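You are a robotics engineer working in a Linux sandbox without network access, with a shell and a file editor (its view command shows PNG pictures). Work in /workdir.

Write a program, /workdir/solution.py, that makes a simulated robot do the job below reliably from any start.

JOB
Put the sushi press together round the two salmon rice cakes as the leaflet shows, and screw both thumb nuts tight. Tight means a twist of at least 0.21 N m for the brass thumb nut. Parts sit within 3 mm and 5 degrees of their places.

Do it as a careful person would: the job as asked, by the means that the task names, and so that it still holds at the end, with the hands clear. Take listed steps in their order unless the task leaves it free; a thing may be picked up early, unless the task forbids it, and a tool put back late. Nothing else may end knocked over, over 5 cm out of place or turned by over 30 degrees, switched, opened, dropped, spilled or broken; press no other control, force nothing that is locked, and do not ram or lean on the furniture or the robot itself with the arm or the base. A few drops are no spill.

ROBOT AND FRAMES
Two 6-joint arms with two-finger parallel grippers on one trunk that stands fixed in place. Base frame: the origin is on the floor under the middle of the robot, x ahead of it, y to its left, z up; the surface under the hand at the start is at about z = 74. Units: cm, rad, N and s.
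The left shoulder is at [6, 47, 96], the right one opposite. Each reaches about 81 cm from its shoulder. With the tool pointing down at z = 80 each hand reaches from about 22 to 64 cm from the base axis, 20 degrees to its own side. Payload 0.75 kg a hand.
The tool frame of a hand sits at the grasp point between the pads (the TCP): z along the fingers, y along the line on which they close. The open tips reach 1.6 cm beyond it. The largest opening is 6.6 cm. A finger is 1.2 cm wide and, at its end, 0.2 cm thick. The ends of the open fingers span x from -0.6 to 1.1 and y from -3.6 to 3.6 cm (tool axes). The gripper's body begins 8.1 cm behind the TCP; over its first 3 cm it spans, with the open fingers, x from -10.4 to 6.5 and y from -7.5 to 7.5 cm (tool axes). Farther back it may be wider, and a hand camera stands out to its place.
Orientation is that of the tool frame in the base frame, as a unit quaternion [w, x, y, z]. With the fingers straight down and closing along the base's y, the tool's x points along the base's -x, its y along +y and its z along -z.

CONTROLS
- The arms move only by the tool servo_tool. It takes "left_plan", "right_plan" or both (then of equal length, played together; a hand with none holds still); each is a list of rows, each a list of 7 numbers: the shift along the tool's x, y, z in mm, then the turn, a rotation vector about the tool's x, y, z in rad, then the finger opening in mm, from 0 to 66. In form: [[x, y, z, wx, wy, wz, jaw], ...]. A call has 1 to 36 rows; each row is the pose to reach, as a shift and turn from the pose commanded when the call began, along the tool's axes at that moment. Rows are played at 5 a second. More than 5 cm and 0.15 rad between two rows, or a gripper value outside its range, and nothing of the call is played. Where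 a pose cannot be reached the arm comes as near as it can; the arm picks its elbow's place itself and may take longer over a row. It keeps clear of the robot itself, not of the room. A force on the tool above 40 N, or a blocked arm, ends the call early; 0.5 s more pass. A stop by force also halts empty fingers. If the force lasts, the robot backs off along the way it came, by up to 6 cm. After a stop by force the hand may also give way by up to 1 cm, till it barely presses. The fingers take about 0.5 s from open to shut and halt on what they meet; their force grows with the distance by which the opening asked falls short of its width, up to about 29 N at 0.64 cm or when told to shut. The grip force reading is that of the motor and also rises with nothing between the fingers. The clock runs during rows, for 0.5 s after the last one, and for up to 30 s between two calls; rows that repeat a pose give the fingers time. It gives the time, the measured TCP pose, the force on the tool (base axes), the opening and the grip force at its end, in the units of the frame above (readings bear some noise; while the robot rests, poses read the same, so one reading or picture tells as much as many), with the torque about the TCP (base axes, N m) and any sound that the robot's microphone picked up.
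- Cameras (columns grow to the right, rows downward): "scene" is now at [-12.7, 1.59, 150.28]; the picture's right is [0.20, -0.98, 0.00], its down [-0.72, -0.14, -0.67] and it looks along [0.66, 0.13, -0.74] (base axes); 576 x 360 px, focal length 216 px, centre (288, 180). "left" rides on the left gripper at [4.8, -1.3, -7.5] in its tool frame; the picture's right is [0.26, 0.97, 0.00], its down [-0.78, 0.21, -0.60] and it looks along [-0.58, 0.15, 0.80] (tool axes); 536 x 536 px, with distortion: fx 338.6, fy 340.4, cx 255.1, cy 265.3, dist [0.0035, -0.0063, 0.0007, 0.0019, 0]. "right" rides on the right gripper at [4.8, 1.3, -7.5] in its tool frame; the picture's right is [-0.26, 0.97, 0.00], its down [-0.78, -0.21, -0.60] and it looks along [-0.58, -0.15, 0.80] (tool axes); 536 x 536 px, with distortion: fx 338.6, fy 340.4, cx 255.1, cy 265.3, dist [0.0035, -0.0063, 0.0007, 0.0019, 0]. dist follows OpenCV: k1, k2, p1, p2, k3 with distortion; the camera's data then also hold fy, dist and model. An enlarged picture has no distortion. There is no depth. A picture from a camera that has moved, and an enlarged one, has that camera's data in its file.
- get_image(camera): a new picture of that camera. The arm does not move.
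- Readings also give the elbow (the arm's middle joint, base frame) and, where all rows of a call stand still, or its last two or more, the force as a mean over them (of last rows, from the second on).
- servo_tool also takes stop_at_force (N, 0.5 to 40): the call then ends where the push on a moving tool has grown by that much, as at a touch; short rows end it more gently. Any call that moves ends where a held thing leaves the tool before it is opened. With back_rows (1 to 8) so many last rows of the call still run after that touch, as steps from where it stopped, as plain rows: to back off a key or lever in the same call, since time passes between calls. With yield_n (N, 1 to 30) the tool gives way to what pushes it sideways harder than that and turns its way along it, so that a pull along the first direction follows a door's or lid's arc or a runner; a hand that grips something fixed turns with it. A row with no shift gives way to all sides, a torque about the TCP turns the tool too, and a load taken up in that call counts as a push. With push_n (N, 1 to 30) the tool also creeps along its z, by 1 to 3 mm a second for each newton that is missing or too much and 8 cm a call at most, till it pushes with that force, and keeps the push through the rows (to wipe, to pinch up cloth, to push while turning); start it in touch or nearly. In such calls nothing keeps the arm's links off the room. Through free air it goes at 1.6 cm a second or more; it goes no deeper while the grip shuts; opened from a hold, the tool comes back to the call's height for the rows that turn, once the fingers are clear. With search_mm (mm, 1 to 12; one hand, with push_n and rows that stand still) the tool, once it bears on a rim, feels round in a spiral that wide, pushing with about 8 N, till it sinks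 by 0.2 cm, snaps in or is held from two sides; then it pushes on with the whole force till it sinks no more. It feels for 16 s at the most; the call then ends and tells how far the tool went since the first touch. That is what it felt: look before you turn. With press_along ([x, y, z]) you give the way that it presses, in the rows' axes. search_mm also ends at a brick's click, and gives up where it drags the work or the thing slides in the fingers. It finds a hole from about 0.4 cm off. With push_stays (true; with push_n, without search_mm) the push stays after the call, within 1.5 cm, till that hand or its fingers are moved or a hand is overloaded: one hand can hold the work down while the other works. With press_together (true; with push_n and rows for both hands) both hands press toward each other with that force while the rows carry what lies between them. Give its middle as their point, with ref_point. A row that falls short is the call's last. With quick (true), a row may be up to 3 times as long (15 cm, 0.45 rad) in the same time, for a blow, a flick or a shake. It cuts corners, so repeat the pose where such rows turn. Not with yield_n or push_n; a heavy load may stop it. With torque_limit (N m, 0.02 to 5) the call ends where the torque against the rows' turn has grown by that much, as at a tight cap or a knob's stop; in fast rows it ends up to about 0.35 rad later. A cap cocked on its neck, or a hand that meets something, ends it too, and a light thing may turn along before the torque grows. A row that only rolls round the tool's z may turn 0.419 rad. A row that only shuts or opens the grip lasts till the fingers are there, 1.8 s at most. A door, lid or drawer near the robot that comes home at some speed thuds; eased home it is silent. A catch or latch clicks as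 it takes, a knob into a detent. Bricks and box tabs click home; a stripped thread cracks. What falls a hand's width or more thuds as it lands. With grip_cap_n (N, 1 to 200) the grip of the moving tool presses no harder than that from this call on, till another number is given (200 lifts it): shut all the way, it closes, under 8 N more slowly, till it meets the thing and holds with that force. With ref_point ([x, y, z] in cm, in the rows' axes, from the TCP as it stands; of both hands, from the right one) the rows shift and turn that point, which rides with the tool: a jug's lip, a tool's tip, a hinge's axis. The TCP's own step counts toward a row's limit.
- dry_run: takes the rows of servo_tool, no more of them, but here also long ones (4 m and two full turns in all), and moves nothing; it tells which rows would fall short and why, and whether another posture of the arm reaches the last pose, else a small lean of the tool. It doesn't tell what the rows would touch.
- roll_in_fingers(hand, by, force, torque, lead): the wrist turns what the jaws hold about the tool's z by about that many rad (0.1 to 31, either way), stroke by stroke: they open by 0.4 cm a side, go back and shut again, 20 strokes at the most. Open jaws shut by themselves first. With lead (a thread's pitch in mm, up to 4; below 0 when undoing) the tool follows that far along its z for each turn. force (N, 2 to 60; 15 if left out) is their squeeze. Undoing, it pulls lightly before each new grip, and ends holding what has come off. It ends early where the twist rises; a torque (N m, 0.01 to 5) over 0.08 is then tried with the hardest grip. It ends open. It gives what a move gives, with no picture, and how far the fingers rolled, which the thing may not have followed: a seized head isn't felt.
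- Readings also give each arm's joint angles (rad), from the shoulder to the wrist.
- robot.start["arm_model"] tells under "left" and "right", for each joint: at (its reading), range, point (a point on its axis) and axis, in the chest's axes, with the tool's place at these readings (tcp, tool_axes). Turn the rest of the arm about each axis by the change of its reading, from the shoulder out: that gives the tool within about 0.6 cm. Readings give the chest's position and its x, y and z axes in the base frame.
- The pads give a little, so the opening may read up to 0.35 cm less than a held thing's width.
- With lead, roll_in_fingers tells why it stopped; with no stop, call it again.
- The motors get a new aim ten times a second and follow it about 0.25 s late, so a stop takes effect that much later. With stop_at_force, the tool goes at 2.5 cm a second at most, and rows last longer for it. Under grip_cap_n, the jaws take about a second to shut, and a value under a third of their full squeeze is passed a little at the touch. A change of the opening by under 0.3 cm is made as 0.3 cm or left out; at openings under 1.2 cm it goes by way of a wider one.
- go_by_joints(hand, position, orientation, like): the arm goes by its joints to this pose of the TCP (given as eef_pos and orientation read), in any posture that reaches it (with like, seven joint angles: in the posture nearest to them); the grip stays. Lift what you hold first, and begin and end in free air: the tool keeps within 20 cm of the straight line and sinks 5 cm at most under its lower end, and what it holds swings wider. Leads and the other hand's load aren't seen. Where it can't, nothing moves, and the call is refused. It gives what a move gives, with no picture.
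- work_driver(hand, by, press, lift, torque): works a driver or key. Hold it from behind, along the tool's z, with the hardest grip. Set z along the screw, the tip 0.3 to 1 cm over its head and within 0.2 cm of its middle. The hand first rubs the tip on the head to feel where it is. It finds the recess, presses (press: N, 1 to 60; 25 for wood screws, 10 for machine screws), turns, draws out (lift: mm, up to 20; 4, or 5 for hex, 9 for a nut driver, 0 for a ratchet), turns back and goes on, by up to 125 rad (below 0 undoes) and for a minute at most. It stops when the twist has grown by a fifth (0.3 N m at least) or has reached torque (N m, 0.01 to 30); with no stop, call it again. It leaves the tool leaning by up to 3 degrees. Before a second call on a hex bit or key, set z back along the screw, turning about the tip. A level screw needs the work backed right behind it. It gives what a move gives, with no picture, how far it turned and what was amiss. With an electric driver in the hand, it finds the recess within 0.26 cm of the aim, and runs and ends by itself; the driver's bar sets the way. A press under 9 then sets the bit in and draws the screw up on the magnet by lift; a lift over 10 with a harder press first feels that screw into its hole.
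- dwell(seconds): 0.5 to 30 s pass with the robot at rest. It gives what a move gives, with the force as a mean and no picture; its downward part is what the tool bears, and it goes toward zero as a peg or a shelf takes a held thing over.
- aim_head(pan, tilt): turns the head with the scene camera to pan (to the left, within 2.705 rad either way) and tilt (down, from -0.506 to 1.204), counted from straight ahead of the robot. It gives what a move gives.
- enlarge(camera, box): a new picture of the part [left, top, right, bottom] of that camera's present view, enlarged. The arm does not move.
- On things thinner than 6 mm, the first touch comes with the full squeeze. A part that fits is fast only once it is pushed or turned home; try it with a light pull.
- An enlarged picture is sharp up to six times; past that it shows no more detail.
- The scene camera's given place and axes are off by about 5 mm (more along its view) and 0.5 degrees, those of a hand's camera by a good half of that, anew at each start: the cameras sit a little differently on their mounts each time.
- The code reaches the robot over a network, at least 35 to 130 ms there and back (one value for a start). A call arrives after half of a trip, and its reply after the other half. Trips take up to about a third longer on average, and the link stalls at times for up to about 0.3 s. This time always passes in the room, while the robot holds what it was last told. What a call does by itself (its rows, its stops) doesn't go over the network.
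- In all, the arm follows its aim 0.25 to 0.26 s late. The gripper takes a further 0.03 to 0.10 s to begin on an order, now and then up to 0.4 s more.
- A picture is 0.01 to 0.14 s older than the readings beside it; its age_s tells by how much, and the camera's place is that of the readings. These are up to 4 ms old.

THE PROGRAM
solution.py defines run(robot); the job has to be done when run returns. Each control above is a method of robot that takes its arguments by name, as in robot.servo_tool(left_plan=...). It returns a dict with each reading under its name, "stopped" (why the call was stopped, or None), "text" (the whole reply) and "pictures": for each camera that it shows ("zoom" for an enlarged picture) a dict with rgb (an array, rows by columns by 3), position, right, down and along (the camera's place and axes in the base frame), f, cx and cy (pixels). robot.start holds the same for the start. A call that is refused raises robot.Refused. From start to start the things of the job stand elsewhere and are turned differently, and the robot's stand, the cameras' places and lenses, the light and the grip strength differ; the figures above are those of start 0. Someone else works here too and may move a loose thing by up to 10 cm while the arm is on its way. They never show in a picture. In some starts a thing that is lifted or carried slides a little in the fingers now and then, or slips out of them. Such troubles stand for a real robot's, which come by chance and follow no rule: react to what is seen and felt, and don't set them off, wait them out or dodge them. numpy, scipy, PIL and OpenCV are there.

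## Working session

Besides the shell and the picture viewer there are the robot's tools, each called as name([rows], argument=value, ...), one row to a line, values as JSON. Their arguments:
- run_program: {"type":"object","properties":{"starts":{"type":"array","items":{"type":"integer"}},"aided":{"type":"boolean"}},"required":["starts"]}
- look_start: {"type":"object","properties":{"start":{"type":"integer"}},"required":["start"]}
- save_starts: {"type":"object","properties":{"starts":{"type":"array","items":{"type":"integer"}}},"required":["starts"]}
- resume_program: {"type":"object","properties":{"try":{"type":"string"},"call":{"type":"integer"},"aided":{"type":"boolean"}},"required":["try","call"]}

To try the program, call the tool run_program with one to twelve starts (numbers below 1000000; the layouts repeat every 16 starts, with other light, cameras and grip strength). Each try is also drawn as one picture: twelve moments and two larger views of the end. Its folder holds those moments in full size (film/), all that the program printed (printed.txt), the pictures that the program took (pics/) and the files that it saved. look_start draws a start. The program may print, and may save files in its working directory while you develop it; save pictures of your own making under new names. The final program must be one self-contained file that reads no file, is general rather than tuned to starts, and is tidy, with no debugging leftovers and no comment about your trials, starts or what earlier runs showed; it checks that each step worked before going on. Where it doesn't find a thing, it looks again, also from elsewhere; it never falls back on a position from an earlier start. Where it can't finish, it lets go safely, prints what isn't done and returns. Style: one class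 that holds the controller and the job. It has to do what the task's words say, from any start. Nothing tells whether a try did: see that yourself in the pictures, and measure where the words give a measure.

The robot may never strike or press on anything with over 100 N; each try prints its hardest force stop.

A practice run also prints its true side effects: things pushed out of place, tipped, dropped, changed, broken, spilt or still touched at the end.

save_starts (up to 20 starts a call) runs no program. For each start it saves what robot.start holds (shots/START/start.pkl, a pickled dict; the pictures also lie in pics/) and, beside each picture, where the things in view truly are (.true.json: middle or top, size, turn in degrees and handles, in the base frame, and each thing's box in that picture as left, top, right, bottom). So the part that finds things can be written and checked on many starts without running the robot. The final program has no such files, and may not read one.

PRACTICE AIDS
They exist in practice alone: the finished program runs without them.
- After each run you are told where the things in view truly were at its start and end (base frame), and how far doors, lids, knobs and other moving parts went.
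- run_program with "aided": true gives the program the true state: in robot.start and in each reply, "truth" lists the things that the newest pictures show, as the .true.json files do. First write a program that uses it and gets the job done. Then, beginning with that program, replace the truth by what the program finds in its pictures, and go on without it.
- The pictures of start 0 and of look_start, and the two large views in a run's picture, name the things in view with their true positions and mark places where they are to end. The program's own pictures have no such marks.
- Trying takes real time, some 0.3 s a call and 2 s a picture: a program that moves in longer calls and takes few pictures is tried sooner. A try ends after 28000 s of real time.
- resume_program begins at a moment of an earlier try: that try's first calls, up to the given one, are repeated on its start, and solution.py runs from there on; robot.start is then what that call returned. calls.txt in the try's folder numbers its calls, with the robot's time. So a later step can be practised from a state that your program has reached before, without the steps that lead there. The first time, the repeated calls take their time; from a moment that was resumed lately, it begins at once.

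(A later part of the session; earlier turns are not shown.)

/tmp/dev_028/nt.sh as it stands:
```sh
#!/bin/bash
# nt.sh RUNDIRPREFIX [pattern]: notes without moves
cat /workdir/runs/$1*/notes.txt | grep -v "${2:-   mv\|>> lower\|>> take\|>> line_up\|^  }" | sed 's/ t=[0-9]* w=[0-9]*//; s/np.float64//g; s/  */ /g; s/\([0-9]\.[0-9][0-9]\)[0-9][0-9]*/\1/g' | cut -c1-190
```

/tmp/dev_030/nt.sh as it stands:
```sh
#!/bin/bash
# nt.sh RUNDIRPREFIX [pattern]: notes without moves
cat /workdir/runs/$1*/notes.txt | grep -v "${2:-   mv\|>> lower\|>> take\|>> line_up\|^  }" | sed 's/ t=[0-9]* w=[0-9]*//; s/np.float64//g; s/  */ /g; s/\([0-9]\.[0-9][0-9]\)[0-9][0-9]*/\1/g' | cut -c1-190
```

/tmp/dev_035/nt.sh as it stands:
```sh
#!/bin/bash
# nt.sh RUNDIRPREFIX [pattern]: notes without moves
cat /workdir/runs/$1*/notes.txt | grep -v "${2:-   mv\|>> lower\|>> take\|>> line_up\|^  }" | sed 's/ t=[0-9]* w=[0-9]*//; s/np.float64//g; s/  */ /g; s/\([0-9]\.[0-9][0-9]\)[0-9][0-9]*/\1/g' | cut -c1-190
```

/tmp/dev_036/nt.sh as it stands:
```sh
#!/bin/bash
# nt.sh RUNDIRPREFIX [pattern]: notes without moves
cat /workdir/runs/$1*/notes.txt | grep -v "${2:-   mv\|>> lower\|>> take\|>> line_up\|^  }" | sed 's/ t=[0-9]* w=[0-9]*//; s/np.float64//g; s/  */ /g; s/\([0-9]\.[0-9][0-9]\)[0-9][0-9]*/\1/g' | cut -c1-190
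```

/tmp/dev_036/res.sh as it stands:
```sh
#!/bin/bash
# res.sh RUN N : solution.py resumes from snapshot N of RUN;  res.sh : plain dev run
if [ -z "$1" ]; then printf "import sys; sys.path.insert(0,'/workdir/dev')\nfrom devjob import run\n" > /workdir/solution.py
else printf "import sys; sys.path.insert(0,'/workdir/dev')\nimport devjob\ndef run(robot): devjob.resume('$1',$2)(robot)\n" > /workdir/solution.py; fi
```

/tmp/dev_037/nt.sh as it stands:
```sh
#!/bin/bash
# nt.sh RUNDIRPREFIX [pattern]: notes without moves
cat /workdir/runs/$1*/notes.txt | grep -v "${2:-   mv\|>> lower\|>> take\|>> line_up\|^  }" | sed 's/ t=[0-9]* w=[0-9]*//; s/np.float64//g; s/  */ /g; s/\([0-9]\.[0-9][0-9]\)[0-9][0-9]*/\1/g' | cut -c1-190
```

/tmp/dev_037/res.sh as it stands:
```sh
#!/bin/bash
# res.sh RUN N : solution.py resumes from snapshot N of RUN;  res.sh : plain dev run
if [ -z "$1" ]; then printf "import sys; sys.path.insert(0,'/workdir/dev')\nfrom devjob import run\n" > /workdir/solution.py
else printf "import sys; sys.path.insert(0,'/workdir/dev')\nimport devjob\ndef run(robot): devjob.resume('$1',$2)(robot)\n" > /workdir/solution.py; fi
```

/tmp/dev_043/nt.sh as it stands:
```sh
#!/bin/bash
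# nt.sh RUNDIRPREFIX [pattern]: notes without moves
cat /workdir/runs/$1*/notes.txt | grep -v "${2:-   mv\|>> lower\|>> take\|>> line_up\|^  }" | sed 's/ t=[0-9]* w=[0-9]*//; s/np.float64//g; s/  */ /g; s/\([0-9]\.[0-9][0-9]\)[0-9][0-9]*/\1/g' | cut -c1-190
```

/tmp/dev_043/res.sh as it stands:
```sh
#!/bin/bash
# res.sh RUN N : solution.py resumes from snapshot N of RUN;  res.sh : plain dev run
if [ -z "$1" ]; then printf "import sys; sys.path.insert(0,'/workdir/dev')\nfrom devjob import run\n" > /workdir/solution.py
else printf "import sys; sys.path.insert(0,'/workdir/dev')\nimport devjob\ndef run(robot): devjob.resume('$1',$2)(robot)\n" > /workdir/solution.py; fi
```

```bash
cd /workdir; cat dev/t_first.py; (dev/py dev/t_first.py $(ls -d runs/044_*) 2>&1 | cut -c1-160 > /tmp/f1.txt & dev/py dev/t_first.py $(ls -d runs/042_*) 2>&1 | cut -c1-160 > /tmp/f2.txt; wait); cat /tmp/f1.txt /tmp/f2.txt | head -40
```

```text
"""replays the first scan of plain runs from their pics:  t_first.py RUNDIR..."""
import sys,json,glob,pickle,io,os
sys.path.insert(0,'/workdir/dev')
import p3_find, p6_job, dbg
from p6_job import *
np.set_printoptions(linewidth=200,precision=2,suppress=True)
def load(f):
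    p=json.load(open(f[:-4]+'.json')); p['rgb']=cv2.imread(f)[...,::-1].copy(); return p
class J(SushiPressJob):
    def __init__(s,run):
        s.dir=f'/workdir/runs/{run}/pics'
        s.robot=Record(start={'pictures':{n:load(f'{s.dir}/000_{n}.png') for n in('scene','left','right')}})
        sc=sorted(glob.glob(f'{s.dir}/00[1-9]_scene.png'))[0]; s.head=Record(T=camera_pose(load(sc)),white=None); s.things=[]; s.next=int(sc[-13:-10])+3
    def call(s,c,**k):
        s.next+=1; return {'pictures':{'zoom':load(f'{s.dir}/{s.next-1:03d}_zoom.png')}}
PAL=np.array([(128,128,128),(255,230,120),(150,60,20),(0,200,0),(255,120,90),(0,0,255),(150,150,0),(0,0,0),(255,255,255)]+[(255,0,255)]*4)
def label(v):
    o=v.odds[:STEEL].copy(); o[GREY]-=o[PAPER]
    names={GREY:(128,128,128),PINE:(255,230,120),CHERRY:(150,60,20),LEAF:(0,200,0),SALMON:(255,120,90),BLUE:(0,0,255),BRASS:(150,150,0),BLACK:(0,0,0),PAPER:(255,255,255)}
    return np.uint8(np.clip(sum(o[m][...,None]*np.array(c) for m,c in names.items()),0,255))
if __name__=='__main__':
    for run in sys.argv[1:]:
        j=J(run); p3_find.DEBUG.clear(); j.first_scan()
        print(run,'white',j.head.white,'n',len(j.things),' '.join(f'{t.name[:2]}{t.merit:.2f}/{t.support:.2f}' for t in j.things))
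        print('   missing',[d for d in p3_find.DEBUG if not d[1] or d[1][0][0]<0.5])
        if len(sys.argv)==2:
            from mont import mont
            mont([label(v) for v in j.overview],cols=2)
Traceback (most recent call last):
  File "/workdir/dev/t_first.py", line 23, in <module>
    j=J(run); p3_find.DEBUG.clear(); j.first_scan()
  File "/workdir/dev/t_first.py", line 12, in __init__
    s.robot=Record(start={'pictures':{n:load(f'{s.dir}/000_{n}.png') for n in('scene','left','right')}})
                                        ~~~~^^^^^^^^^^^^^^^^^^^^^^^^
  File "/workdir/dev/t_first.py", line 8, in load
    p=json.load(open(f[:-4]+'.json')); p['rgb']=cv2.imread(f)[...,::-1].copy(); return p
                ~~~~^^^^^^^^^^^^^^^^
FileNotFoundError: [Errno 2] No such file or directory: '/workdir/runs/runs/044_start472/pics/000_scene.json'
Traceback (most recent call last):
  File "/workdir/dev/t_first.py", line 23, in <module>
    j=J(run); p3_find.DEBUG.clear(); j.first_scan()
  File "/workdir/dev/t_first.py", line 12, in __init__
    s.robot=Record(start={'pictures':{n:load(f'{s.dir}/000_{n}.png') for n in('scene','left','right')}})
                                        ~~~~^^^^^^^^^^^^^^^^^^^^^^^^
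  File "/workdir/dev/t_first.py", line 8, in load
    p=json.load(open(f[:-4]+'.json')); p['rgb']=cv2.imread(f)[...,::-1].copy(); return p
                ~~~~^^^^^^^^^^^^^^^^
FileNotFoundError: [Errno 2] No such file or directory: '/workdir/runs/runs/042_start123217/pics/000_scene.json'
```

```bash
cd /workdir/runs; (../dev/py ../dev/t_first.py 044_* 2>&1 > /tmp/f1.txt & ../dev/py ../dev/t_first.py 042_* 2>&1 > /tmp/f2.txt; wait); cat /tmp/f1.txt /tmp/f2.txt | grep " n " | awk '{printf "%s n=%s",$1,$(NF-15); for(i=1;i<=NF;i++) if($i ~ /^nu/) printf " %s",$i; print ""}'; cd ..; df -h /workdir | tail -1; du -sh runs; dev/res.sh
```

```text
044_start472 n=15 nu0.86/1.00 nu0.81/0.97
044_start600 n=15 nu0.92/0.97 nu0.92/1.00
044_start602 n=15 nu0.88/0.97 nu0.85/0.96
044_start612 n=15 nu0.94/0.97 nu0.93/1.00
044_start613 n=15 nu0.87/0.93 nu0.83/0.97
044_start614 n=15 nu0.91/0.97 nu0.91/0.94
044_start615 n=15 nu0.95/0.97 nu0.94/1.00
044_start616 n=15 nu0.95/1.00 nu0.87/0.93
044_start617 n=15 nu0.96/0.97 nu0.92/1.00
044_start618 n=15 nu0.92/1.00 nu0.90/0.97
044_start619 n=15 nu0.93/1.00 nu0.88/1.00
044_start620 n=15 nu0.91/0.97 nu0.90/1.00
042_start123217 n=15 nu0.97/1.00 nu0.90/0.97
042_start14 n=15 nu0.94/0.97 nu0.88/0.97
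042_start300 n=15 nu0.95/0.94 nu0.95/0.97
042_start401 n=15 nu0.89/0.96 nu0.84/0.97
042_start423 n=15 nu0.92/1.00 nu0.92/1.00
042_start433 n=15 nu0.93/0.97 nu0.87/0.97
042_start467 n=15 nu0.96/0.97 nu0.93/1.00
042_start468 n=15 nu1.00/0.97 nu0.96/1.00
042_start472 n=15 nu0.86/0.97 nu0.83/0.97
042_start488 n=15 nu0.84/0.97 nu0.82/0.96
042_start497 n=15 nu0.95/0.97 nu0.85/1.00
042_start498 n=15 nu0.98/0.97 nu0.95/1.00
/dev/vda        252G   31G   51G  38% /
29G	runs
```

run_program(starts=[621,622,623,624,625,626,627,628,629,630,631,632], aided=false)

```text
start 621: the program ran to its end; ended at 1567 s after 1071 calls; force stops 0; side effects: none; picture: runs/045_start621/film.png
truly, at the start (base frame, cm): sushi press base middle [58.1, 6.5, 80.3], turned -104.0 degrees; long slotted board middle [33.9, 25.6, 76.4], turned -94.0 degrees; salmon rice cake middle [40.5, -19.4, 76.4], turned -89.0 degrees; pressing block middle [53.0, -16.8, 75.8], turned -82.0 degrees; long slotted board middle [48.0, 32.0, 76.4], turned -65.0 degrees; salmon rice cake middle [40.1, -27.4, 76.4], turned -96.0 degrees; pressing block middle [54.7, -27.5, 75.8], turned -61.0 degrees; short slotted board middle [53.1, 42.9, 76.1], turned -1.0 degrees; short slotted board middle [62.7, 33.8, 76.1], turned 21.0 degrees; short slotted board middle [62.9, 27.9, 76.1], turned 9.0 degrees; clamp bar middle [39.8, 6.4, 74.8], turned -92.0 degrees; brass thumb nut middle [64.3, -14.2, 74.8], turned 120.0 degrees; brass thumb nut middle [62.8, -24.8, 74.8], turned 67.0 degrees; blue oblong platter middle [40.3, -23.4, 74.4], turned -93.0 degrees
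truly, at the end (base frame, cm): sushi press base middle [32.0, 0.7, 80.3], turned -90.0 degrees; long slotted board middle [35.2, 0.7, 78.2], turned -90.0 degrees; pressing block middle [32.0, 3.9, 81.4], turned -91.0 degrees; long slotted board middle [28.8, 0.7, 78.2], turned -90.0 degrees; pressing block middle [31.9, -2.5, 81.4], turned 0.0 degrees; short slotted board middle [32.0, 0.7, 78.5], turned 0.0 degrees; short slotted board middle [32.0, 7.1, 78.5], turned 0.0 degrees; short slotted board middle [32.0, -5.7, 78.5], turned 0.0 degrees; clamp bar middle [31.9, 0.8, 84.0], turned -90.0 degrees; brass thumb nut middle [31.9, -10.5, 85.7], turned 179.0 degrees; brass thumb nut middle [32.0, 11.9, 85.7], turned 35.0 degrees; blue oblong platter middle [40.3, -23.4, 74.4], turned -93.0 degrees
The press is together, and both nuts are tight.

start 622: the program ran to its end; ended at 1625 s after 1105 calls; force stops 0; side effects: none; picture: runs/045_start622/film.png
truly, at the start (base frame, cm): sushi press base middle [57.4, 5.4, 80.3], turned -101.0 degrees; long slotted board middle [31.2, 23.6, 76.4], turned -122.0 degrees; salmon rice cake middle [43.3, -21.0, 76.4], turned -68.0 degrees; pressing block middle [55.0, -17.1, 75.8], turned -89.0 degrees; long slotted board middle [48.5, 30.0, 76.4], turned -76.0 degrees; salmon rice cake middle [45.8, -28.6, 76.4], turned -75.0 degrees; pressing block middle [56.6, -24.7, 75.8], turned -86.0 degrees; short slotted board middle [51.5, 42.9, 76.1], turned -13.0 degrees; short slotted board middle [58.2, 30.8, 76.1], turned 6.0 degrees; short slotted board middle [59.6, 23.0, 76.1], turned 10.0 degrees; clamp bar middle [39.1, 1.2, 74.8], turned -105.0 degrees; brass thumb nut middle [63.3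, -17.8, 74.8], turned 122.0 degrees; brass thumb nut middle [64.0, -25.6, 74.8], turned 103.0 degrees; blue oblong platter middle [44.5, -24.8, 74.4], turned -72.0 degrees
truly, at the end (base frame, cm): sushi press base middle [32.9, -0.3, 80.3], turned -90.0 degrees; long slotted board middle [36.1, -0.3, 78.2], turned -90.0 degrees; pressing block middle [32.8, 2.9, 81.4], turned -90.0 degrees; long slotted board middle [29.7, -0.3, 78.2], turned -90.0 degrees; pressing block middle [32.9, -3.5, 81.4], turned -90.0 degrees; short slotted board middle [32.9, -0.4, 78.5], turned 0.0 degrees; short slotted board middle [32.8, 6.1, 78.5], turned 0.0 degrees; short slotted board middle [32.9, -6.7, 78.5], turned 0.0 degrees; clamp bar middle [32.8, -0.3, 84.0], turned -90.0 degrees; brass thumb nut middle [32.8, 10.9, 85.7], turned 147.0 degrees; brass thumb nut middle [33.0, -11.5, 85.7], turned 91.0 degrees; blue oblong platter middle [44.5, -24.8, 74.4], turned -72.0 degrees
The press is together, and both nuts are tight.

start 623: the program ran to its end; ended at 1645 s after 1172 calls; force stops 0; side effects: none; picture: runs/045_start623/film.png
truly, at the start (base frame, cm): sushi press base middle [58.2, 4.6, 80.3], turned -103.0 degrees; long slotted board middle [32.0, 27.6, 76.4], turned -61.0 degrees; salmon rice cake middle [45.6, -19.9, 76.4], turned -86.0 degrees; pressing block middle [55.3, -15.4, 75.8], turned -83.0 degrees; long slotted board middle [48.2, 31.3, 76.4], turned -113.0 degrees; salmon rice cake middle [45.6, -27.9, 76.4], turned -93.0 degrees; pressing block middle [54.2, -24.5, 75.8], turned -90.0 degrees; short slotted board middle [60.8, 39.0, 76.1], turned -2.0 degrees; short slotted board middle [67.0, 23.6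, 76.1], turned 1.0 degrees; short slotted board middle [59.2, 28.6, 76.1], turned 1.0 degrees; clamp bar middle [43.0, 0.2, 74.8], turned -100.0 degrees; brass thumb nut middle [62.5, -13.6, 74.8], turned 119.0 degrees; brass thumb nut middle [62.4, -21.7, 74.8], turned 81.0 degrees; blue oblong platter middle [45.6, -23.9, 74.4], turned -90.0 degrees
truly, at the end (base frame, cm): sushi press base middle [32.6, 1.1, 80.3], turned -91.0 degrees; long slotted board middle [29.4, 1.1, 78.2], turned -91.0 degrees; pressing block middle [32.6, 4.2, 81.4], turned -1.0 degrees; long slotted board middle [35.7, 1.0, 78.2], turned 89.0 degrees; pressing block middle [32.5, -2.1, 81.4], turned -1.0 degrees; short slotted board middle [32.5, 1.0, 78.5], turned -1.0 degrees; short slotted board middle [32.4, -5.3, 78.5], turned -1.0 degrees; short slotted board middle [32.7, 7.5, 78.5], turned -1.0 degrees; clamp bar middle [32.5, 1.2, 84.0], turned -91.0 degrees; brass thumb nut middle [32.4, -10.1, 85.7], turned -59.0 degrees; brass thumb nut middle [32.8, 12.3, 85.7], turned 62.0 degrees; blue oblong platter middle [45.6, -23.9, 74.4], turned -90.0 degrees
Trouble: stopped in row 5 (right hand): the held thing left the tool; the commanded pose is now the measured one.
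The press is together, and both nuts are tight.

start 624: the program ran to its end; ended at 1571 s after 1112 calls; force stops 0; side effects: none; picture: runs/045_start624/film.png
truly, at the start (base frame, cm): sushi press base middle [56.8, 3.0, 80.3], turned -90.0 degrees; long slotted board middle [41.0, 29.4, 76.4], turned -117.0 degrees; salmon rice cake middle [42.7, -20.0, 76.4], turned -61.0 degrees; pressing block middle [55.6, -15.0, 75.8], turned -94.0 degrees; long slotted board middle [51.6, 31.5, 76.4], turned -92.0 degrees; salmon rice cake middle [46.1, -27.3, 76.4], turned -68.0 degrees; pressing block middle [55.6, -26.6, 75.8], turned -86.0 degrees; short slotted board middle [66.2, 41.6, 76.1], turned 10.0 degrees; short slotted board middle [60.9, 33.8, 76.1], turned 13.0 degrees; short slotted board middle [60.8, 28.1, 76.1], turned -3.0 degrees; clamp bar middle [42.5, 5.4, 74.8], turned -104.0 degrees; brass thumb nut middle [62.1, -17.7, 74.8], turned 89.0 degrees; brass thumb nut middle [64.9, -24.7, 74.8], turned 55.0 degrees; blue oblong platter middle [44.4, -23.7, 74.4], turned -65.0 degrees
truly, at the end (base frame, cm): sushi press base middle [31.7, 1.4, 80.3], turned -92.0 degrees; long slotted board middle [34.8, 1.4, 78.2], turned 88.0 degrees; pressing block middle [31.7, 4.6, 81.4], turned -92.0 degrees; long slotted board middle [28.4, 1.5, 78.2], turned -92.0 degrees; pressing block middle [31.6, -1.8, 81.4], turned -2.0 degrees; short slotted board middle [31.4, -4.9, 78.5], turned -2.0 degrees; short slotted board middle [31.7, 1.4, 78.5], turned -2.0 degrees; short slotted board middle [31.9, 7.8, 78.5], turned -2.0 degrees; clamp bar middle [31.7, 1.4, 84.0], turned -92.0 degrees; brass thumb nut middle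 [32.0, 12.6, 85.7], turned 68.0 degrees; brass thumb nut middle [31.3, -9.8, 85.7], turned 69.0 degrees; blue oblong platter middle [44.4, -23.7, 74.4], turned -65.0 degrees
The press is together, and both nuts are tight.

start 625: the program ran to its end; ended at 1623 s after 1077 calls; force stops 0; side effects: none; picture: runs/045_start625/film.png
truly, at the start (base frame, cm): sushi press base middle [58.4, 5.4, 80.3], turned -86.0 degrees; long slotted board middle [35.8, 29.8, 76.4], turned -53.0 degrees; salmon rice cake middle [41.2, -14.0, 76.4], turned -84.0 degrees; pressing block middle [54.6, -14.6, 75.8], turned -97.0 degrees; long slotted board middle [46.6, 31.5, 76.4], turned -73.0 degrees; salmon rice cake middle [41.5, -22.0, 76.4], turned -91.0 degrees; pressing block middle [55.5, -25.1, 75.8], turned -72.0 degrees; short slotted board middle [57.9, 40.9, 76.1], turned -25.0 degrees; short slotted board middle [58.2, 33.6, 76.1], turned 4.0 degrees; short slotted board middle [57.2, 29.4, 76.1], turned 3.0 degrees; clamp bar middle [42.1, 4.7, 74.8], turned -68.0 degrees; brass thumb nut middle [65.8, -16.2, 74.8], turned 96.0 degrees; brass thumb nut middle [70.0, -26.0, 74.8], turned 69.0 degrees; blue oblong platter middle [41.4, -18.0, 74.4], turned -88.0 degrees
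truly, at the end (base frame, cm): sushi press base middle [34.1, 5.4, 80.3], turned -81.0 degrees; long slotted board middle [30.9, 4.9, 78.2], turned -81.0 degrees; pressing block middle [33.5, 8.6, 81.4], turned -81.0 degrees; long slotted board middle [37.2, 6.0, 78.2], turned -81.0 degrees; pressing block middle [34.6, 2.3, 81.4], turned 9.0 degrees; short slotted board middle [34.1, 5.5, 78.5], turned 9.0 degrees; short slotted board middle [33.1, 11.8, 78.5], turned 9.0 degrees; short slotted board middle [35.0, -0.8, 78.5], turned 9.0 degrees; clamp bar middle [34.0, 5.5, 84.0], turned -81.0 degrees; brass thumb nut middle [32.4, 16.5, 85.7], turned 132.0 degrees; brass thumb nut middle [35.8, -5.6, 85.7], turned 164.0 degrees
The press is together, and both nuts are tight.

start 626: the program ran to its end; ended at 1620 s after 1143 calls; force stops 0; side effects: none; picture: runs/045_start626/film.png
truly, at the start (base frame, cm): sushi press base middle [57.9, 5.5, 80.3], turned -77.0 degrees; long slotted board middle [44.5, 28.2, 76.4], turned -88.0 degrees; salmon rice cake middle [42.2, -16.6, 76.4], turned -104.0 degrees; pressing block middle [54.9, -13.8, 75.8], turned -94.0 degrees; long slotted board middle [49.3, 33.2, 76.4], turned -88.0 degrees; salmon rice cake middle [39.8, -24.2, 76.4], turned -111.0 degrees; pressing block middle [55.9, -24.4, 75.8], turned -93.0 degrees; short slotted board middle [64.6, 41.6, 76.1], turned -5.0 degrees; short slotted board middle [63.9, 36.4, 76.1], turned 2.0 degrees; short slotted board middle [65.6, 23.0, 76.1], turned -2.0 degrees; clamp bar middle [42.4, 3.4, 74.8], turned -99.0 degrees; brass thumb nut middle [62.9, -16.2, 74.8], turned 104.0 degrees; brass thumb nut middle [62.6,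 -27.5, 74.8], turned 107.0 degrees; blue oblong platter middle [41.0, -20.4, 74.4], turned -108.0 degrees
truly, at the end (base frame, cm): sushi press base middle [31.5, 3.3, 80.3], turned -90.0 degrees; long slotted board middle [28.3, 3.2, 78.2], turned -90.0 degrees; pressing block middle [31.5, 6.4, 81.4], turned -90.0 degrees; long slotted board middle [34.7, 3.3, 78.2], turned -90.0 degrees; pressing block middle [31.4, 0.0, 81.4], turned 0.0 degrees; short slotted board middle [31.5, 3.3, 78.5], turned 0.0 degrees; short slotted board middle [31.5, 9.7, 78.5], turned 0.0 degrees; short slotted board middle [31.5, -3.2, 78.5], turned 0.0 degrees; clamp bar middle [31.5, 3.3, 84.0], turned -90.0 degrees; brass thumb nut middle [31.5, 14.5, 85.7], turned 95.0 degrees; brass thumb nut middle [31.6, -7.9, 85.7], turned 112.0 degrees; blue oblong platter middle [41.0, -20.4, 74.4], turned -108.0 degrees
Trouble: the bar is not where it was.
Trouble: stopped in row 4 (left hand): the held thing left the tool; the commanded pose is now the measured one.
The press is together, and both nuts are tight.

start 627: the program ran to its end; ended at 1503 s after 1089 calls; force stops 0; side effects: none; picture: runs/045_start627/film.png
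truly, at the start (base frame, cm): sushi press base middle [57.3, 5.0, 80.3], turned -90.0 degrees; long slotted board middle [39.6, 26.5, 76.4], turned -83.0 degrees; salmon rice cake middle [38.2, -19.2, 76.4], turned -57.0 degrees; pressing block middle [55.0, -15.8, 75.8], turned -74.0 degrees; long slotted board middle [48.7, 34.0, 76.4], turned -108.0 degrees; salmon rice cake middle [42.1, -26.2, 76.4], turned -64.0 degrees; pressing block middle [54.6, -28.2, 75.8], turned -68.0 degrees; short slotted board middle [64.4, 42.3, 76.1], turned 20.0 degrees; short slotted board middle [67.4, 31.2, 76.1], turned 6.0 degrees; short slotted board middle [54.1, 21.4, 76.1], turned 5.0 degrees; clamp bar middle [43.6, 2.1, 74.8], turned -71.0 degrees; brass thumb nut middle [62.9, -17.9, 74.8], turned 113.0 degrees; brass thumb nut middle [64.4, -23.2, 74.8], turned 85.0 degrees; blue oblong platter middle [40.1, -22.7, 74.4], turned -61.0 degrees
truly, at the end (base frame, cm): sushi press base middle [32.2, 2.2, 80.3], turned -90.0 degrees; long slotted board middle [29.0, 2.2, 78.2], turned -90.0 degrees; pressing block middle [32.2, 5.4, 81.4], turned 0.0 degrees; long slotted board middle [35.4, 2.3, 78.2], turned 90.0 degrees; pressing block middle [32.1, -0.9, 81.4], turned 1.0 degrees; short slotted board middle [32.1, 8.6, 78.5], turned 0.0 degrees; short slotted board middle [32.2, -4.1, 78.5], turned 0.0 degrees; short slotted board middle [32.1, 2.3, 78.5], turned 0.0 degrees; clamp bar middle [32.1, 2.2, 84.0], turned -90.0 degrees; brass thumb nut middle [32.1, 13.4, 85.7], turned 157.0 degrees; brass thumb nut middle [32.3, -9.0, 85.7], turned 85.0 degrees; blue oblong platter middle [40.1, -22.7, 74.4], turned -60.0 degrees
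The press is together, and both nuts are tight.

start 628: the program ran to its end; ended at 1555 s after 1089 calls; force stops 0; side effects: none; picture: runs/045_start628/film.png
truly, at the start (base frame, cm): sushi press base middle [56.0, 5.7, 80.3], turned -74.0 degrees; long slotted board middle [43.8, 34.4, 76.4], turned -78.0 degrees; salmon rice cake middle [46.5, -18.9, 76.4], turned -82.0 degrees; pressing block middle [55.9, -14.7, 75.8], turned -104.0 degrees; long slotted board middle [50.6, 31.2, 76.4], turned -86.0 degrees; salmon rice cake middle [47.1, -26.9, 76.4], turned -89.0 degrees; pressing block middle [57.9, -27.0, 75.8], turned -115.0 degrees; short slotted board middle [61.7, 38.1, 76.1], turned -15.0 degrees; short slotted board middle [65.1, 31.9, 76.1], turned 19.0 degrees; short slotted board middle [61.3, 24.6, 76.1], turned 14.0 degrees; clamp bar middle [40.2, 8.6, 74.8], turned -81.0 degrees; brass thumb nut middle [64.4, -13.8, 74.8], turned 68.0 degrees; brass thumb nut middle [64.6, -22.3, 74.8], turned 76.0 degrees; blue oblong platter middle [46.8, -22.9, 74.4], turned -86.0 degrees
truly, at the end (base frame, cm): sushi press base middle [31.7, 1.6, 80.3], turned -91.0 degrees; long slotted board middle [28.5, 1.6, 78.2], turned -91.0 degrees; salmon rice cake middle [31.6, 4.9, 78.0], turned -90.0 degrees; pressing block middle [31.7, 4.7, 81.4], turned -91.0 degrees; long slotted board middle [34.9, 1.5, 78.2], turned -91.0 degrees; pressing block middle [31.6, -1.7, 81.4], turned -91.0 degrees; short slotted board middle [31.7, 1.6, 78.5], turned -1.0 degrees; short slotted board middle [31.6, -4.8, 78.5], turned -1.0 degrees; short slotted board middle [31.8, 8.0, 78.5], turned -1.0 degrees; clamp bar middle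 [31.6, 1.6, 84.0], turned -91.0 degrees; brass thumb nut middle [31.6, -9.6, 85.7], turned 45.0 degrees; brass thumb nut middle [31.8, 12.8, 85.7], turned 113.0 degrees; blue oblong platter middle [46.8, -22.9, 74.4], turned -86.0 degrees
The press is together, and both nuts are tight.

start 629: the program ran to its end; ended at 1544 s after 1106 calls; force stops 0; side effects: none; picture: runs/045_start629/film.png
truly, at the start (base frame, cm): sushi press base middle [55.8, 4.6, 80.3], turned -85.0 degrees; long slotted board middle [37.1, 33.7, 76.4], turned -102.0 degrees; salmon rice cake middle [43.7, -21.4, 76.4], turned -72.0 degrees; pressing block middle [56.2, -14.3, 75.8], turned -82.0 degrees; long slotted board middle [48.7, 32.0, 76.4], turned -102.0 degrees; salmon rice cake middle [45.6, -29.1, 76.4], turned -79.0 degrees; pressing block middle [58.0, -28.2, 75.8], turned -97.0 degrees; short slotted board middle [63.5, 42.0, 76.1], turned 34.0 degrees; short slotted board middle [69.3, 34.2, 76.1], turned 5.0 degrees; short slotted board middle [60.0, 24.1, 76.1], turned 30.0 degrees; clamp bar middle [39.9, 8.9, 74.8], turned -76.0 degrees; brass thumb nut middle [62.3, -16.0, 74.8], turned 101.0 degrees; brass thumb nut middle [67.6, -23.1, 74.8], turned 63.0 degrees; blue oblong platter middle [44.6, -25.2, 74.4], turned -76.0 degrees
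truly, at the end (base frame, cm): sushi press base middle [31.5, 0.5, 80.3], turned -90.0 degrees; long slotted board middle [28.3, 0.5, 78.2], turned -90.0 degrees; salmon rice cake middle [31.5, 3.7, 78.0], turned -90.0 degrees; pressing block middle [31.4, 3.6, 81.4], turned -90.0 degrees; long slotted board middle [34.6, 0.5, 78.2], turned -90.0 degrees; pressing block middle [31.4, -2.7, 81.4], turned -90.0 degrees; short slotted board middle [31.4, 0.4, 78.5], turned 0.0 degrees; short slotted board middle [31.5, -5.9, 78.5], turned 0.0 degrees; short slotted board middle [31.5, 6.9, 78.5], turned 0.0 degrees; clamp bar middle [31.5, 0.6, 84.0], turned -90.0 degrees; brass thumb nut middle [31.5, 11.7, 85.7], turned 157.0 degrees; brass thumb nut middle [31.5, -10.7, 85.7], turned -1.0 degrees; blue oblong platter middle [44.6, -25.2, 74.4], turned -76.0 degrees
The press is together, and both nuts are tight.

start 630: the program ran to its end; ended at 1654 s after 1180 calls; force stops 0; side effects: none; picture: runs/045_start630/film.png
truly, at the start (base frame, cm): sushi press base middle [57.4, 5.8, 80.3], turned -84.0 degrees; long slotted board middle [41.0, 31.6, 76.4], turned -66.0 degrees; salmon rice cake middle [35.1, -14.6, 76.4], turned -97.0 degrees; pressing block middle [46.0, -16.8, 75.8], turned -125.0 degrees; long slotted board middle [50.1, 33.5, 76.4], turned -83.0 degrees; salmon rice cake middle [33.6, -22.4, 76.4], turned -104.0 degrees; pressing block middle [55.2, -22.4, 75.8], turned -104.0 degrees; short slotted board middle [65.9, 39.6, 76.1], turned 4.0 degrees; short slotted board middle [65.3, 31.6, 76.1], turned -15.0 degrees; short slotted board middle [59.2, 25.7, 76.1], turned 15.0 degrees; clamp bar middle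 [40.7, 5.0, 74.8], turned -72.0 degrees; brass thumb nut middle [62.1, -19.2, 74.8], turned 93.0 degrees; brass thumb nut middle [61.9, -26.3, 74.8], turned 92.0 degrees; blue oblong platter middle [34.4, -18.5, 74.4], turned -101.0 degrees
truly, at the end (base frame, cm): sushi press base middle [34.0, 6.4, 80.3], turned -78.0 degrees; long slotted board middle [30.8, 5.7, 78.2], turned -78.0 degrees; pressing block middle [34.6, 3.2, 81.4], turned -78.0 degrees; long slotted board middle [37.1, 7.1, 78.2], turned -78.0 degrees; pressing block middle [33.3, 9.5, 81.4], turned -78.0 degrees; short slotted board middle [32.6, 12.7, 78.5], turned 12.0 degrees; short slotted board middle [35.3, 0.2, 78.5], turned 12.0 degrees; short slotted board middle [34.0, 6.4, 78.5], turned 12.0 degrees; clamp bar middle [33.9, 6.4, 84.0], turned -78.0 degrees; brass thumb nut middle [36.4, -4.6, 85.7], turned 49.0 degrees; brass thumb nut middle [31.6, 17.3, 85.7], turned 168.0 degrees; blue oblong platter middle [34.4, -18.5, 74.4], turned -101.0 degrees
Trouble: stopped in row 6 (left hand): the held thing left the tool; the commanded pose is now the measured one.
Trouble: the block is not where it was.
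The press is together, and both nuts are tight.

start 631: the program ran to its end; ended at 1573 s after 1059 calls; force stops 0; side effects: none; picture: runs/045_start631/film.png
truly, at the start (base frame, cm): sushi press base middle [53.2, 4.8, 80.3], turned -89.0 degrees; long slotted board middle [35.6, 30.7, 76.4], turned -124.0 degrees; salmon rice cake middle [39.8, -16.1, 76.4], turned -91.0 degrees; pressing block middle [54.4, -15.2, 75.8], turned -87.0 degrees; long slotted board middle [49.3, 32.9, 76.4], turned -90.0 degrees; salmon rice cake middle [39.1, -24.0, 76.4], turned -98.0 degrees; pressing block middle [58.5, -25.4, 75.8], turned -96.0 degrees; short slotted board middle [72.4, 35.6, 76.1], turned -36.0 degrees; short slotted board middle [57.8, 37.4, 76.1], turned -20.0 degrees; short slotted board middle [61.4, 24.2, 76.1], turned 17.0 degrees; clamp bar middle [42.0, 4.9, 74.8], turned -95.0 degrees; brass thumb nut middle [63.6, -13.5, 74.8], turned 114.0 degrees; brass thumb nut middle [64.8, -24.6, 74.8], turned 111.0 degrees; blue oblong platter middle [39.4, -20.0, 74.4], turned -95.0 degrees
truly, at the end (base frame, cm): sushi press base middle [32.3, 4.2, 80.3], turned -89.0 degrees; long slotted board middle [35.5, 4.3, 78.2], turned 91.0 degrees; pressing block middle [32.2, 7.5, 81.4], turned -89.0 degrees; long slotted board middle [29.1, 4.1, 78.2], turned -89.0 degrees; pressing block middle [32.3, 0.9, 81.4], turned 1.0 degrees; short slotted board middle [32.4, -2.2, 78.5], turned 1.0 degrees; short slotted board middle [32.3, 4.2, 78.5], turned 1.0 degrees; short slotted board middle [32.2, 10.6, 78.5], turned 1.0 degrees; clamp bar middle [32.3, 4.1, 84.0], turned -89.0 degrees; brass thumb nut middle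 [32.5, -7.0, 85.7], turned 51.0 degrees; brass thumb nut middle [32.1, 15.4, 85.7], turned -145.0 degrees; blue oblong platter middle [39.4, -20.0, 74.4], turned -95.0 degrees
The press is together, and both nuts are tight.

start 632: the program ran to its end; ended at 2271 s after 1644 calls; force stops 0; side effects: none; picture: runs/045_start632/film.png
truly, at the start (base frame, cm): sushi press base middle [56.8, 5.6, 80.3], turned -101.0 degrees; long slotted board middle [41.9, 31.6, 76.4], turned -58.0 degrees; salmon rice cake middle [35.0, -7.0, 76.4], turned -93.0 degrees; pressing block middle [46.0, -18.2, 75.8], turned -89.0 degrees; long slotted board middle [50.9, 33.8, 76.4], turned -83.0 degrees; salmon rice cake middle [34.0, -14.9, 76.4], turned -100.0 degrees; pressing block middle [54.1, -16.0, 75.8], turned -116.0 degrees; short slotted board middle [64.2, 38.3, 76.1], turned -10.0 degrees; short slotted board middle [65.4, 30.8, 76.1], turned -6.0 degrees; short slotted board middle [59.6, 25.8, 76.1], turned 3.0 degrees; clamp bar middle [43.2, 3.8, 74.8], turned -88.0 degrees; brass thumb nut middle [63.0, -16.9, 74.8], turned 90.0 degrees; brass thumb nut middle [71.7, -22.9, 74.8], turned 53.0 degrees; blue oblong platter middle [34.5, -11.0, 74.4], turned -97.0 degrees
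truly, at the end (base frame, cm): sushi press base middle [37.1, 12.6, 80.3], turned -102.0 degrees; long slotted board middle [34.1, 13.3, 78.2], turned -102.0 degrees; pressing block middle [37.8, 15.8, 81.4], turned -12.0 degrees; long slotted board middle [40.3, 11.9, 78.2], turned -102.0 degrees; pressing block middle [36.4, 9.4, 81.4], turned -102.0 degrees; short slotted board middle [38.5, 18.9, 78.5], turned -12.0 degrees; short slotted board middle [35.8, 6.3, 78.5], turned -12.0 degrees; short slotted board middle [37.1, 12.5, 78.5], turned -12.0 degrees; clamp bar middle [37.1, 12.6, 84.0], turned -102.0 degrees; brass thumb nut middle [39.5, 23.5, 85.7], turned 107.0 degrees; brass thumb nut middle [34.8, 1.6, 85.7], turned -21.0 degrees
Trouble: the cake does not go in.
Trouble: the nut is not where it was.
Trouble: the nut is upside down, and spins freely.
The press is together, and both nuts are tight.
```

```bash
cd /workdir; cp /tmp/built_043.py solution.py; grep -H "TROUBLE\|EXC" runs/045_*/notes.txt | cut -c1-200
```

```text
runs/045_start623/notes.txt:[888 t=1178 w=697] TROUBLE stopped in row 5 (right hand): the held thing left the tool; the commanded pose is now the measured one ['fill', 'put_down', 'set_down', 'travel'
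runs/045_start626/notes.txt:[16 t=22 w=55] TROUBLE the bar is not where it was ['put_down', 'take', 'approach']
runs/045_start626/notes.txt:[45 t=78 w=88] TROUBLE stopped in row 4 (left hand): the held thing left the tool; the commanded pose is now the measured one ['put_down', 'set_down', 'travel', 'move', 'fo
runs/045_start630/notes.txt:[24 t=34 w=61] TROUBLE stopped in row 6 (left hand): the held thing left the tool; the commanded pose is now the measured one ['put_down', 'set_down', 'travel', 'move', 'fo
runs/045_start630/notes.txt:[567 t=707 w=482] TROUBLE the block is not where it was ['fill', 'fit_part', 'take', 'approach']
runs/045_start632/notes.txt:[315 t=339 w=261] TROUBLE the cake does not go in ['fill', 'fit_part', 'insert']
runs/045_start632/notes.txt:[1149 t=1490 w=920] TROUBLE the nut is not where it was ['fill', 'put_down', 'take', 'approach']
runs/045_start632/notes.txt:[1384 t=1833 w=1072] TROUBLE the nut is upside down, and spins freely ['screw_down']
```

```bash
cd /workdir; dev/nt.sh 045_start632 | awk -F'[][]' '$2>=160 && $2<=420' | grep -v "^\[[0-9]*\] grip" | cut -c1-175 | head -80
```

```text
[161] look l hand [-0. -0.02 0. ] [-0. 0.1 0. ] part [ 0.01 -0. 0.03] [ 0.1 -0.2 -0. ] 0.95 204 obs [ 0. -0.01 -0.01] [-0. -0. -0.] 
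[161] sink 0.0 left 0.01 off 0.10 [0.]
[170] look l hand [-0.03 -0.02 -0.02] [-0.1 -0. -0. ] part [ 0.03 -0.03 -0.01] [ 0.3 -0.1 -0.1] 0.99 276 obs [ 0. 0. -0.] [-0. -0. -0.] 
[170] seated [ 0.03 -0.02 -0.01 0.29 -0.07 -0.14] 0.98
[178] scan 15 []
[178] way cake ('right', (3.30), (1.29))
[178] >> fit_part cake
[180] look r hand [-0.17 -0.07 0.05] [-0.8 0.5 0. ] 
[182] look r hand [-0.02 0.01 0.02] [-0.1 0. -0. ] 
[189] look r hand [ 0.03 -0.04 -0.02] [-0. 0.1 0.2] part [ 0. -0.11 -0.01] [0.7 0.2 0.1] 0.93 69 obs [ 0.01 -0. 0. ] [-0. 0. -0.2] 
[195] look r hand [ 0.13 0.02 -0.03] [ 0.4 -0.4 -0.4] part [-0.05 -0.04 0.01] [-0.8 -0.3 -0.4] 0.98 100 obs [ 0.06 -0.03 0.03] [-0.1 -0.1 -0.4] 
[201] look r hand [ 0.02 0.01 -0.03] [ 0. -0.1 0. ] part [-0.01 -0.01 -0. ] [-0. 0.1 0. ] 0.98 101 obs [-0.04 0.01 0.02] [ 0. -0.1 0.1] 
[206] look r hand [-0. 0.01 0.02] [ 0. 0.1 -0. ] part [-0.01 -0.01 0.01] [-0.1 0.2 -0. ] 0.99 101 obs [-0.01 0.01 0.01] [-0.1 -0. 0. ] 
[206] sink 3.74 left -0.37 off 0.44 [0.01 0.01]
[213] look r hand [ 0.01 -0.02 -0.02] [ 0. -0. -0.1] part [0.01 0. 0. ] [ 0.1 -0.1 0. ] 1.0 99 obs [-0.01 0. 0. ] [0.1 0. 0. ] 
[219] look r hand [-0.01 -0. 0. ] [ 0. -0. 0.1] part [-0.01 -0. 0. ] [-0. 0.1 0. ] 0.99 100 obs [0. 0. 0.01] [-0. -0. -0.] 
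[219] sink 3.74 left 0.04 off 0.11 [0.01 0. ]
[229] look r hand [-0.02 0.04 -0. ] [ 0. -0. 0.] part [0.01 0.02 0.01] [ 0.2 -0.3 -0.1] 0.96 46 obs [-0.03 -0. -0.02] [0. 0. 0.] lo0.0
[229] sink 0.15 left -0.16 off 0.25 [0.51 0. ]
[235] look r hand [ 0.04 -0.04 0.01] [-0. -0.1 -0.1] part [-0. -0.01 -0. ] [-0.2 0.1 0.1] 1.0 99 obs [0.03 0.01 0.01] [-0. -0.1 0.1] lo0.0
[241] look r hand [-0.01 0.03 -0.01] [ 0.1 0. -0. ] part [-0. -0. -0.01] [-0. -0. -0.] 0.99 99 obs [0. 0.01 0.01] [-0. -0. -0.1] lo0.0
[241] sink 3.74 left -0.05 off 0.11 [0.53 0. ]
[252] look r hand [ 0.02 -0.02 0. ] [-0. -0. 0.] part [-0. -0. 0.01] [-0.1 0.1 0. ] 0.98 100 obs [ 0.01 0. -0. ] [-0. -0. -0.] lo0.0
[262] look r hand [-0.02 0.02 -0.01] [ 0. -0. 0.1] part [ 0. 0. -0.] [ 0. -0. -0.1] 0.99 98 obs [-0. 0. 0.] [ 0. 0. -0.] lo0.0
[269] look r hand [ 0.02 -0.01 -0. ] [ 0. -0. 0.] part [ 0. -0. 0.] [-0. -0.1 0. ] 0.99 99 obs [ 0. 0.01 -0. ] [ 0.1 -0. 0.1] lo0.0
[274] look r hand [-0.02 0.02 -0.02] [ 0. -0. -0.] part [ 0.01 0.01 -0.02] [ 0.1 0. -0.1] 0.99 99 obs [-0.01 0. 0.01] [0. 0. 0.] lo0.0
[274] sink 3.74 left -0.16 off 0.21 [0.53 0. ]
[285] look r hand [ 0.02 -0.05 0.03] [-0.1 -0. -0. ] part [-0.01 -0.01 0.02] [-0.2 0.1 0.1] 1.0 99 obs [-0. 0. -0.01] [-0. 0.1 -0.1] lo0.0
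[291] look r hand [0.01 0.04 0. ] [ 0. 0. -0.] part [-0. -0. -0.] [ 0. -0.1 -0.1] 0.98 98 obs [ 0. -0. -0.] [-0. 0. -0.] lo0.0
[291] sink 3.74 left -0.05 off 0.08 [0.53 0. ]
[295] look r hand [ 0. 0. -0.02] [ 0. 0. -0.] part [ 0. -0. -0.] [-0. -0. 0.] 1.0 98 obs [ 0.01 -0.01 -0. ] [-0. -0.1 0.1] lo0.0
[301] look r hand [-0.02 0. -0. ] [ 0. -0. 0.] part [-0. 0.01 -0.01] [ 0.1 -0. -0. ] 0.98 99 obs [-0. 0.01 -0. ] [-0. 0. -0.] lo0.0
[301] sink 3.74 left -0.19 off 0.29 [0.51 0. ]
[307] look r hand [ 0.01 -0.02 -0. ] [-0. -0. 0.] part [ 0. -0.01 0.01] [-0. -0. 0.] 1.0 100 obs [0. 0. 0.] [ 0. -0. 0.] lo0.0
[314] look r hand [-0.01 -0.01 -0.01] [-0. -0.1 0. ] part [-0.01 -0. -0.01] [-0. 0. -0.] 0.99 99 obs [-0. 0. 0.01] [-0. 0. -0.] lo0.0
[314] sink 3.74 left -0.29 off 0.33 [0.53 0. ]
[315] TROUBLE the cake does not go in ['fill', 'fit_part', 'insert']
[315] >> free_hand left
[320] >> free_hand right
[325] look r hand [-0.23 -0.26 -0.13] [-0.2 -0.1 0. ] part [ 0.02 0.01 -0.01] [ 0.1 -0.1 0. ] 0.96 55 obs [ 0.01 -0.03 0. ] [-0. -0. 0.] lo0.0
[346] scan 14 []
[346] >> search long board False
[348] look l hand [-0.11 -0.05 -0.05] [ 0. -0.2 0. ] ba0.7
[351] search long board 0.84 [39.69 5.68 76.95] 90.26 [('long board', []), ('long board', []), ('long board', [(0.99, 91), (0.86, 155), (0.84, 157), (0.7, 61)]), ('long board'
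[351] way long board None
[351] relay ('left', (5.75), array([40., 32., 74.]))
[351] >> put_down 
[353] look l hand [ 0.18 0.22 -0.07] [-0.4 0.3 0.2] 
[355] look l hand [ 0.01 -0.05 0.01] [0.1 0.1 0.3] 
[364] look l hand [0.01 0.03 0.03] [ 0.1 0. -0.2] part [0.03 0.01 0. ] [-0. 0.1 -0.3] 1.0 96 obs [-0.02 0.01 0. ] [-0. -0. -0.3] 
[369] look l hand [-0.11 -0.01 0.11] [-0.3 -0.2 0.2] part [-0. -0.02 -0.04] [ 0.2 0.3 -0.2] 0.99 238 obs [0.01 0.03 0. ] [0. 0. 0.] 
[390] scan 15 ca0.84 []
[390] way long board ('left', (0.61), (0.6))
[390] >> fit_part long board
[392] look l hand [-0.04 -0.08 -0.01] [ 0.4 0.4 -0.1] 
[394] look l hand [-0.02 0.02 0.01] [-0. -0.1 -0. ] 
[402] look l hand [ 0.06 -0.01 -0.01] [0.1 0. 0. ] part [-0.01 0.02 0.08] [ 0.3 -0.1 -0. ] 0.97 191 obs [0. 0.07 0. ] [0. 0. 0.2] 
[408] look l hand [-0.03 -0.07 -0.08] [-0.1 0. -0.2] part [-0.01 -0.01 0.07] [0. 0. 0.1] 0.99 327 obs [0.03 0.15 0.09] [ 0. 0.3 -0.1] 
[414] look l hand [ 0. -0. -0.01] [-0. -0. 0.] part [-0.01 0.01 -0. ] [ 0. 0. -0.] 1.0 331 obs [-0. 0.03 0.01] [ 0.1 -0.1 0. ] 
```

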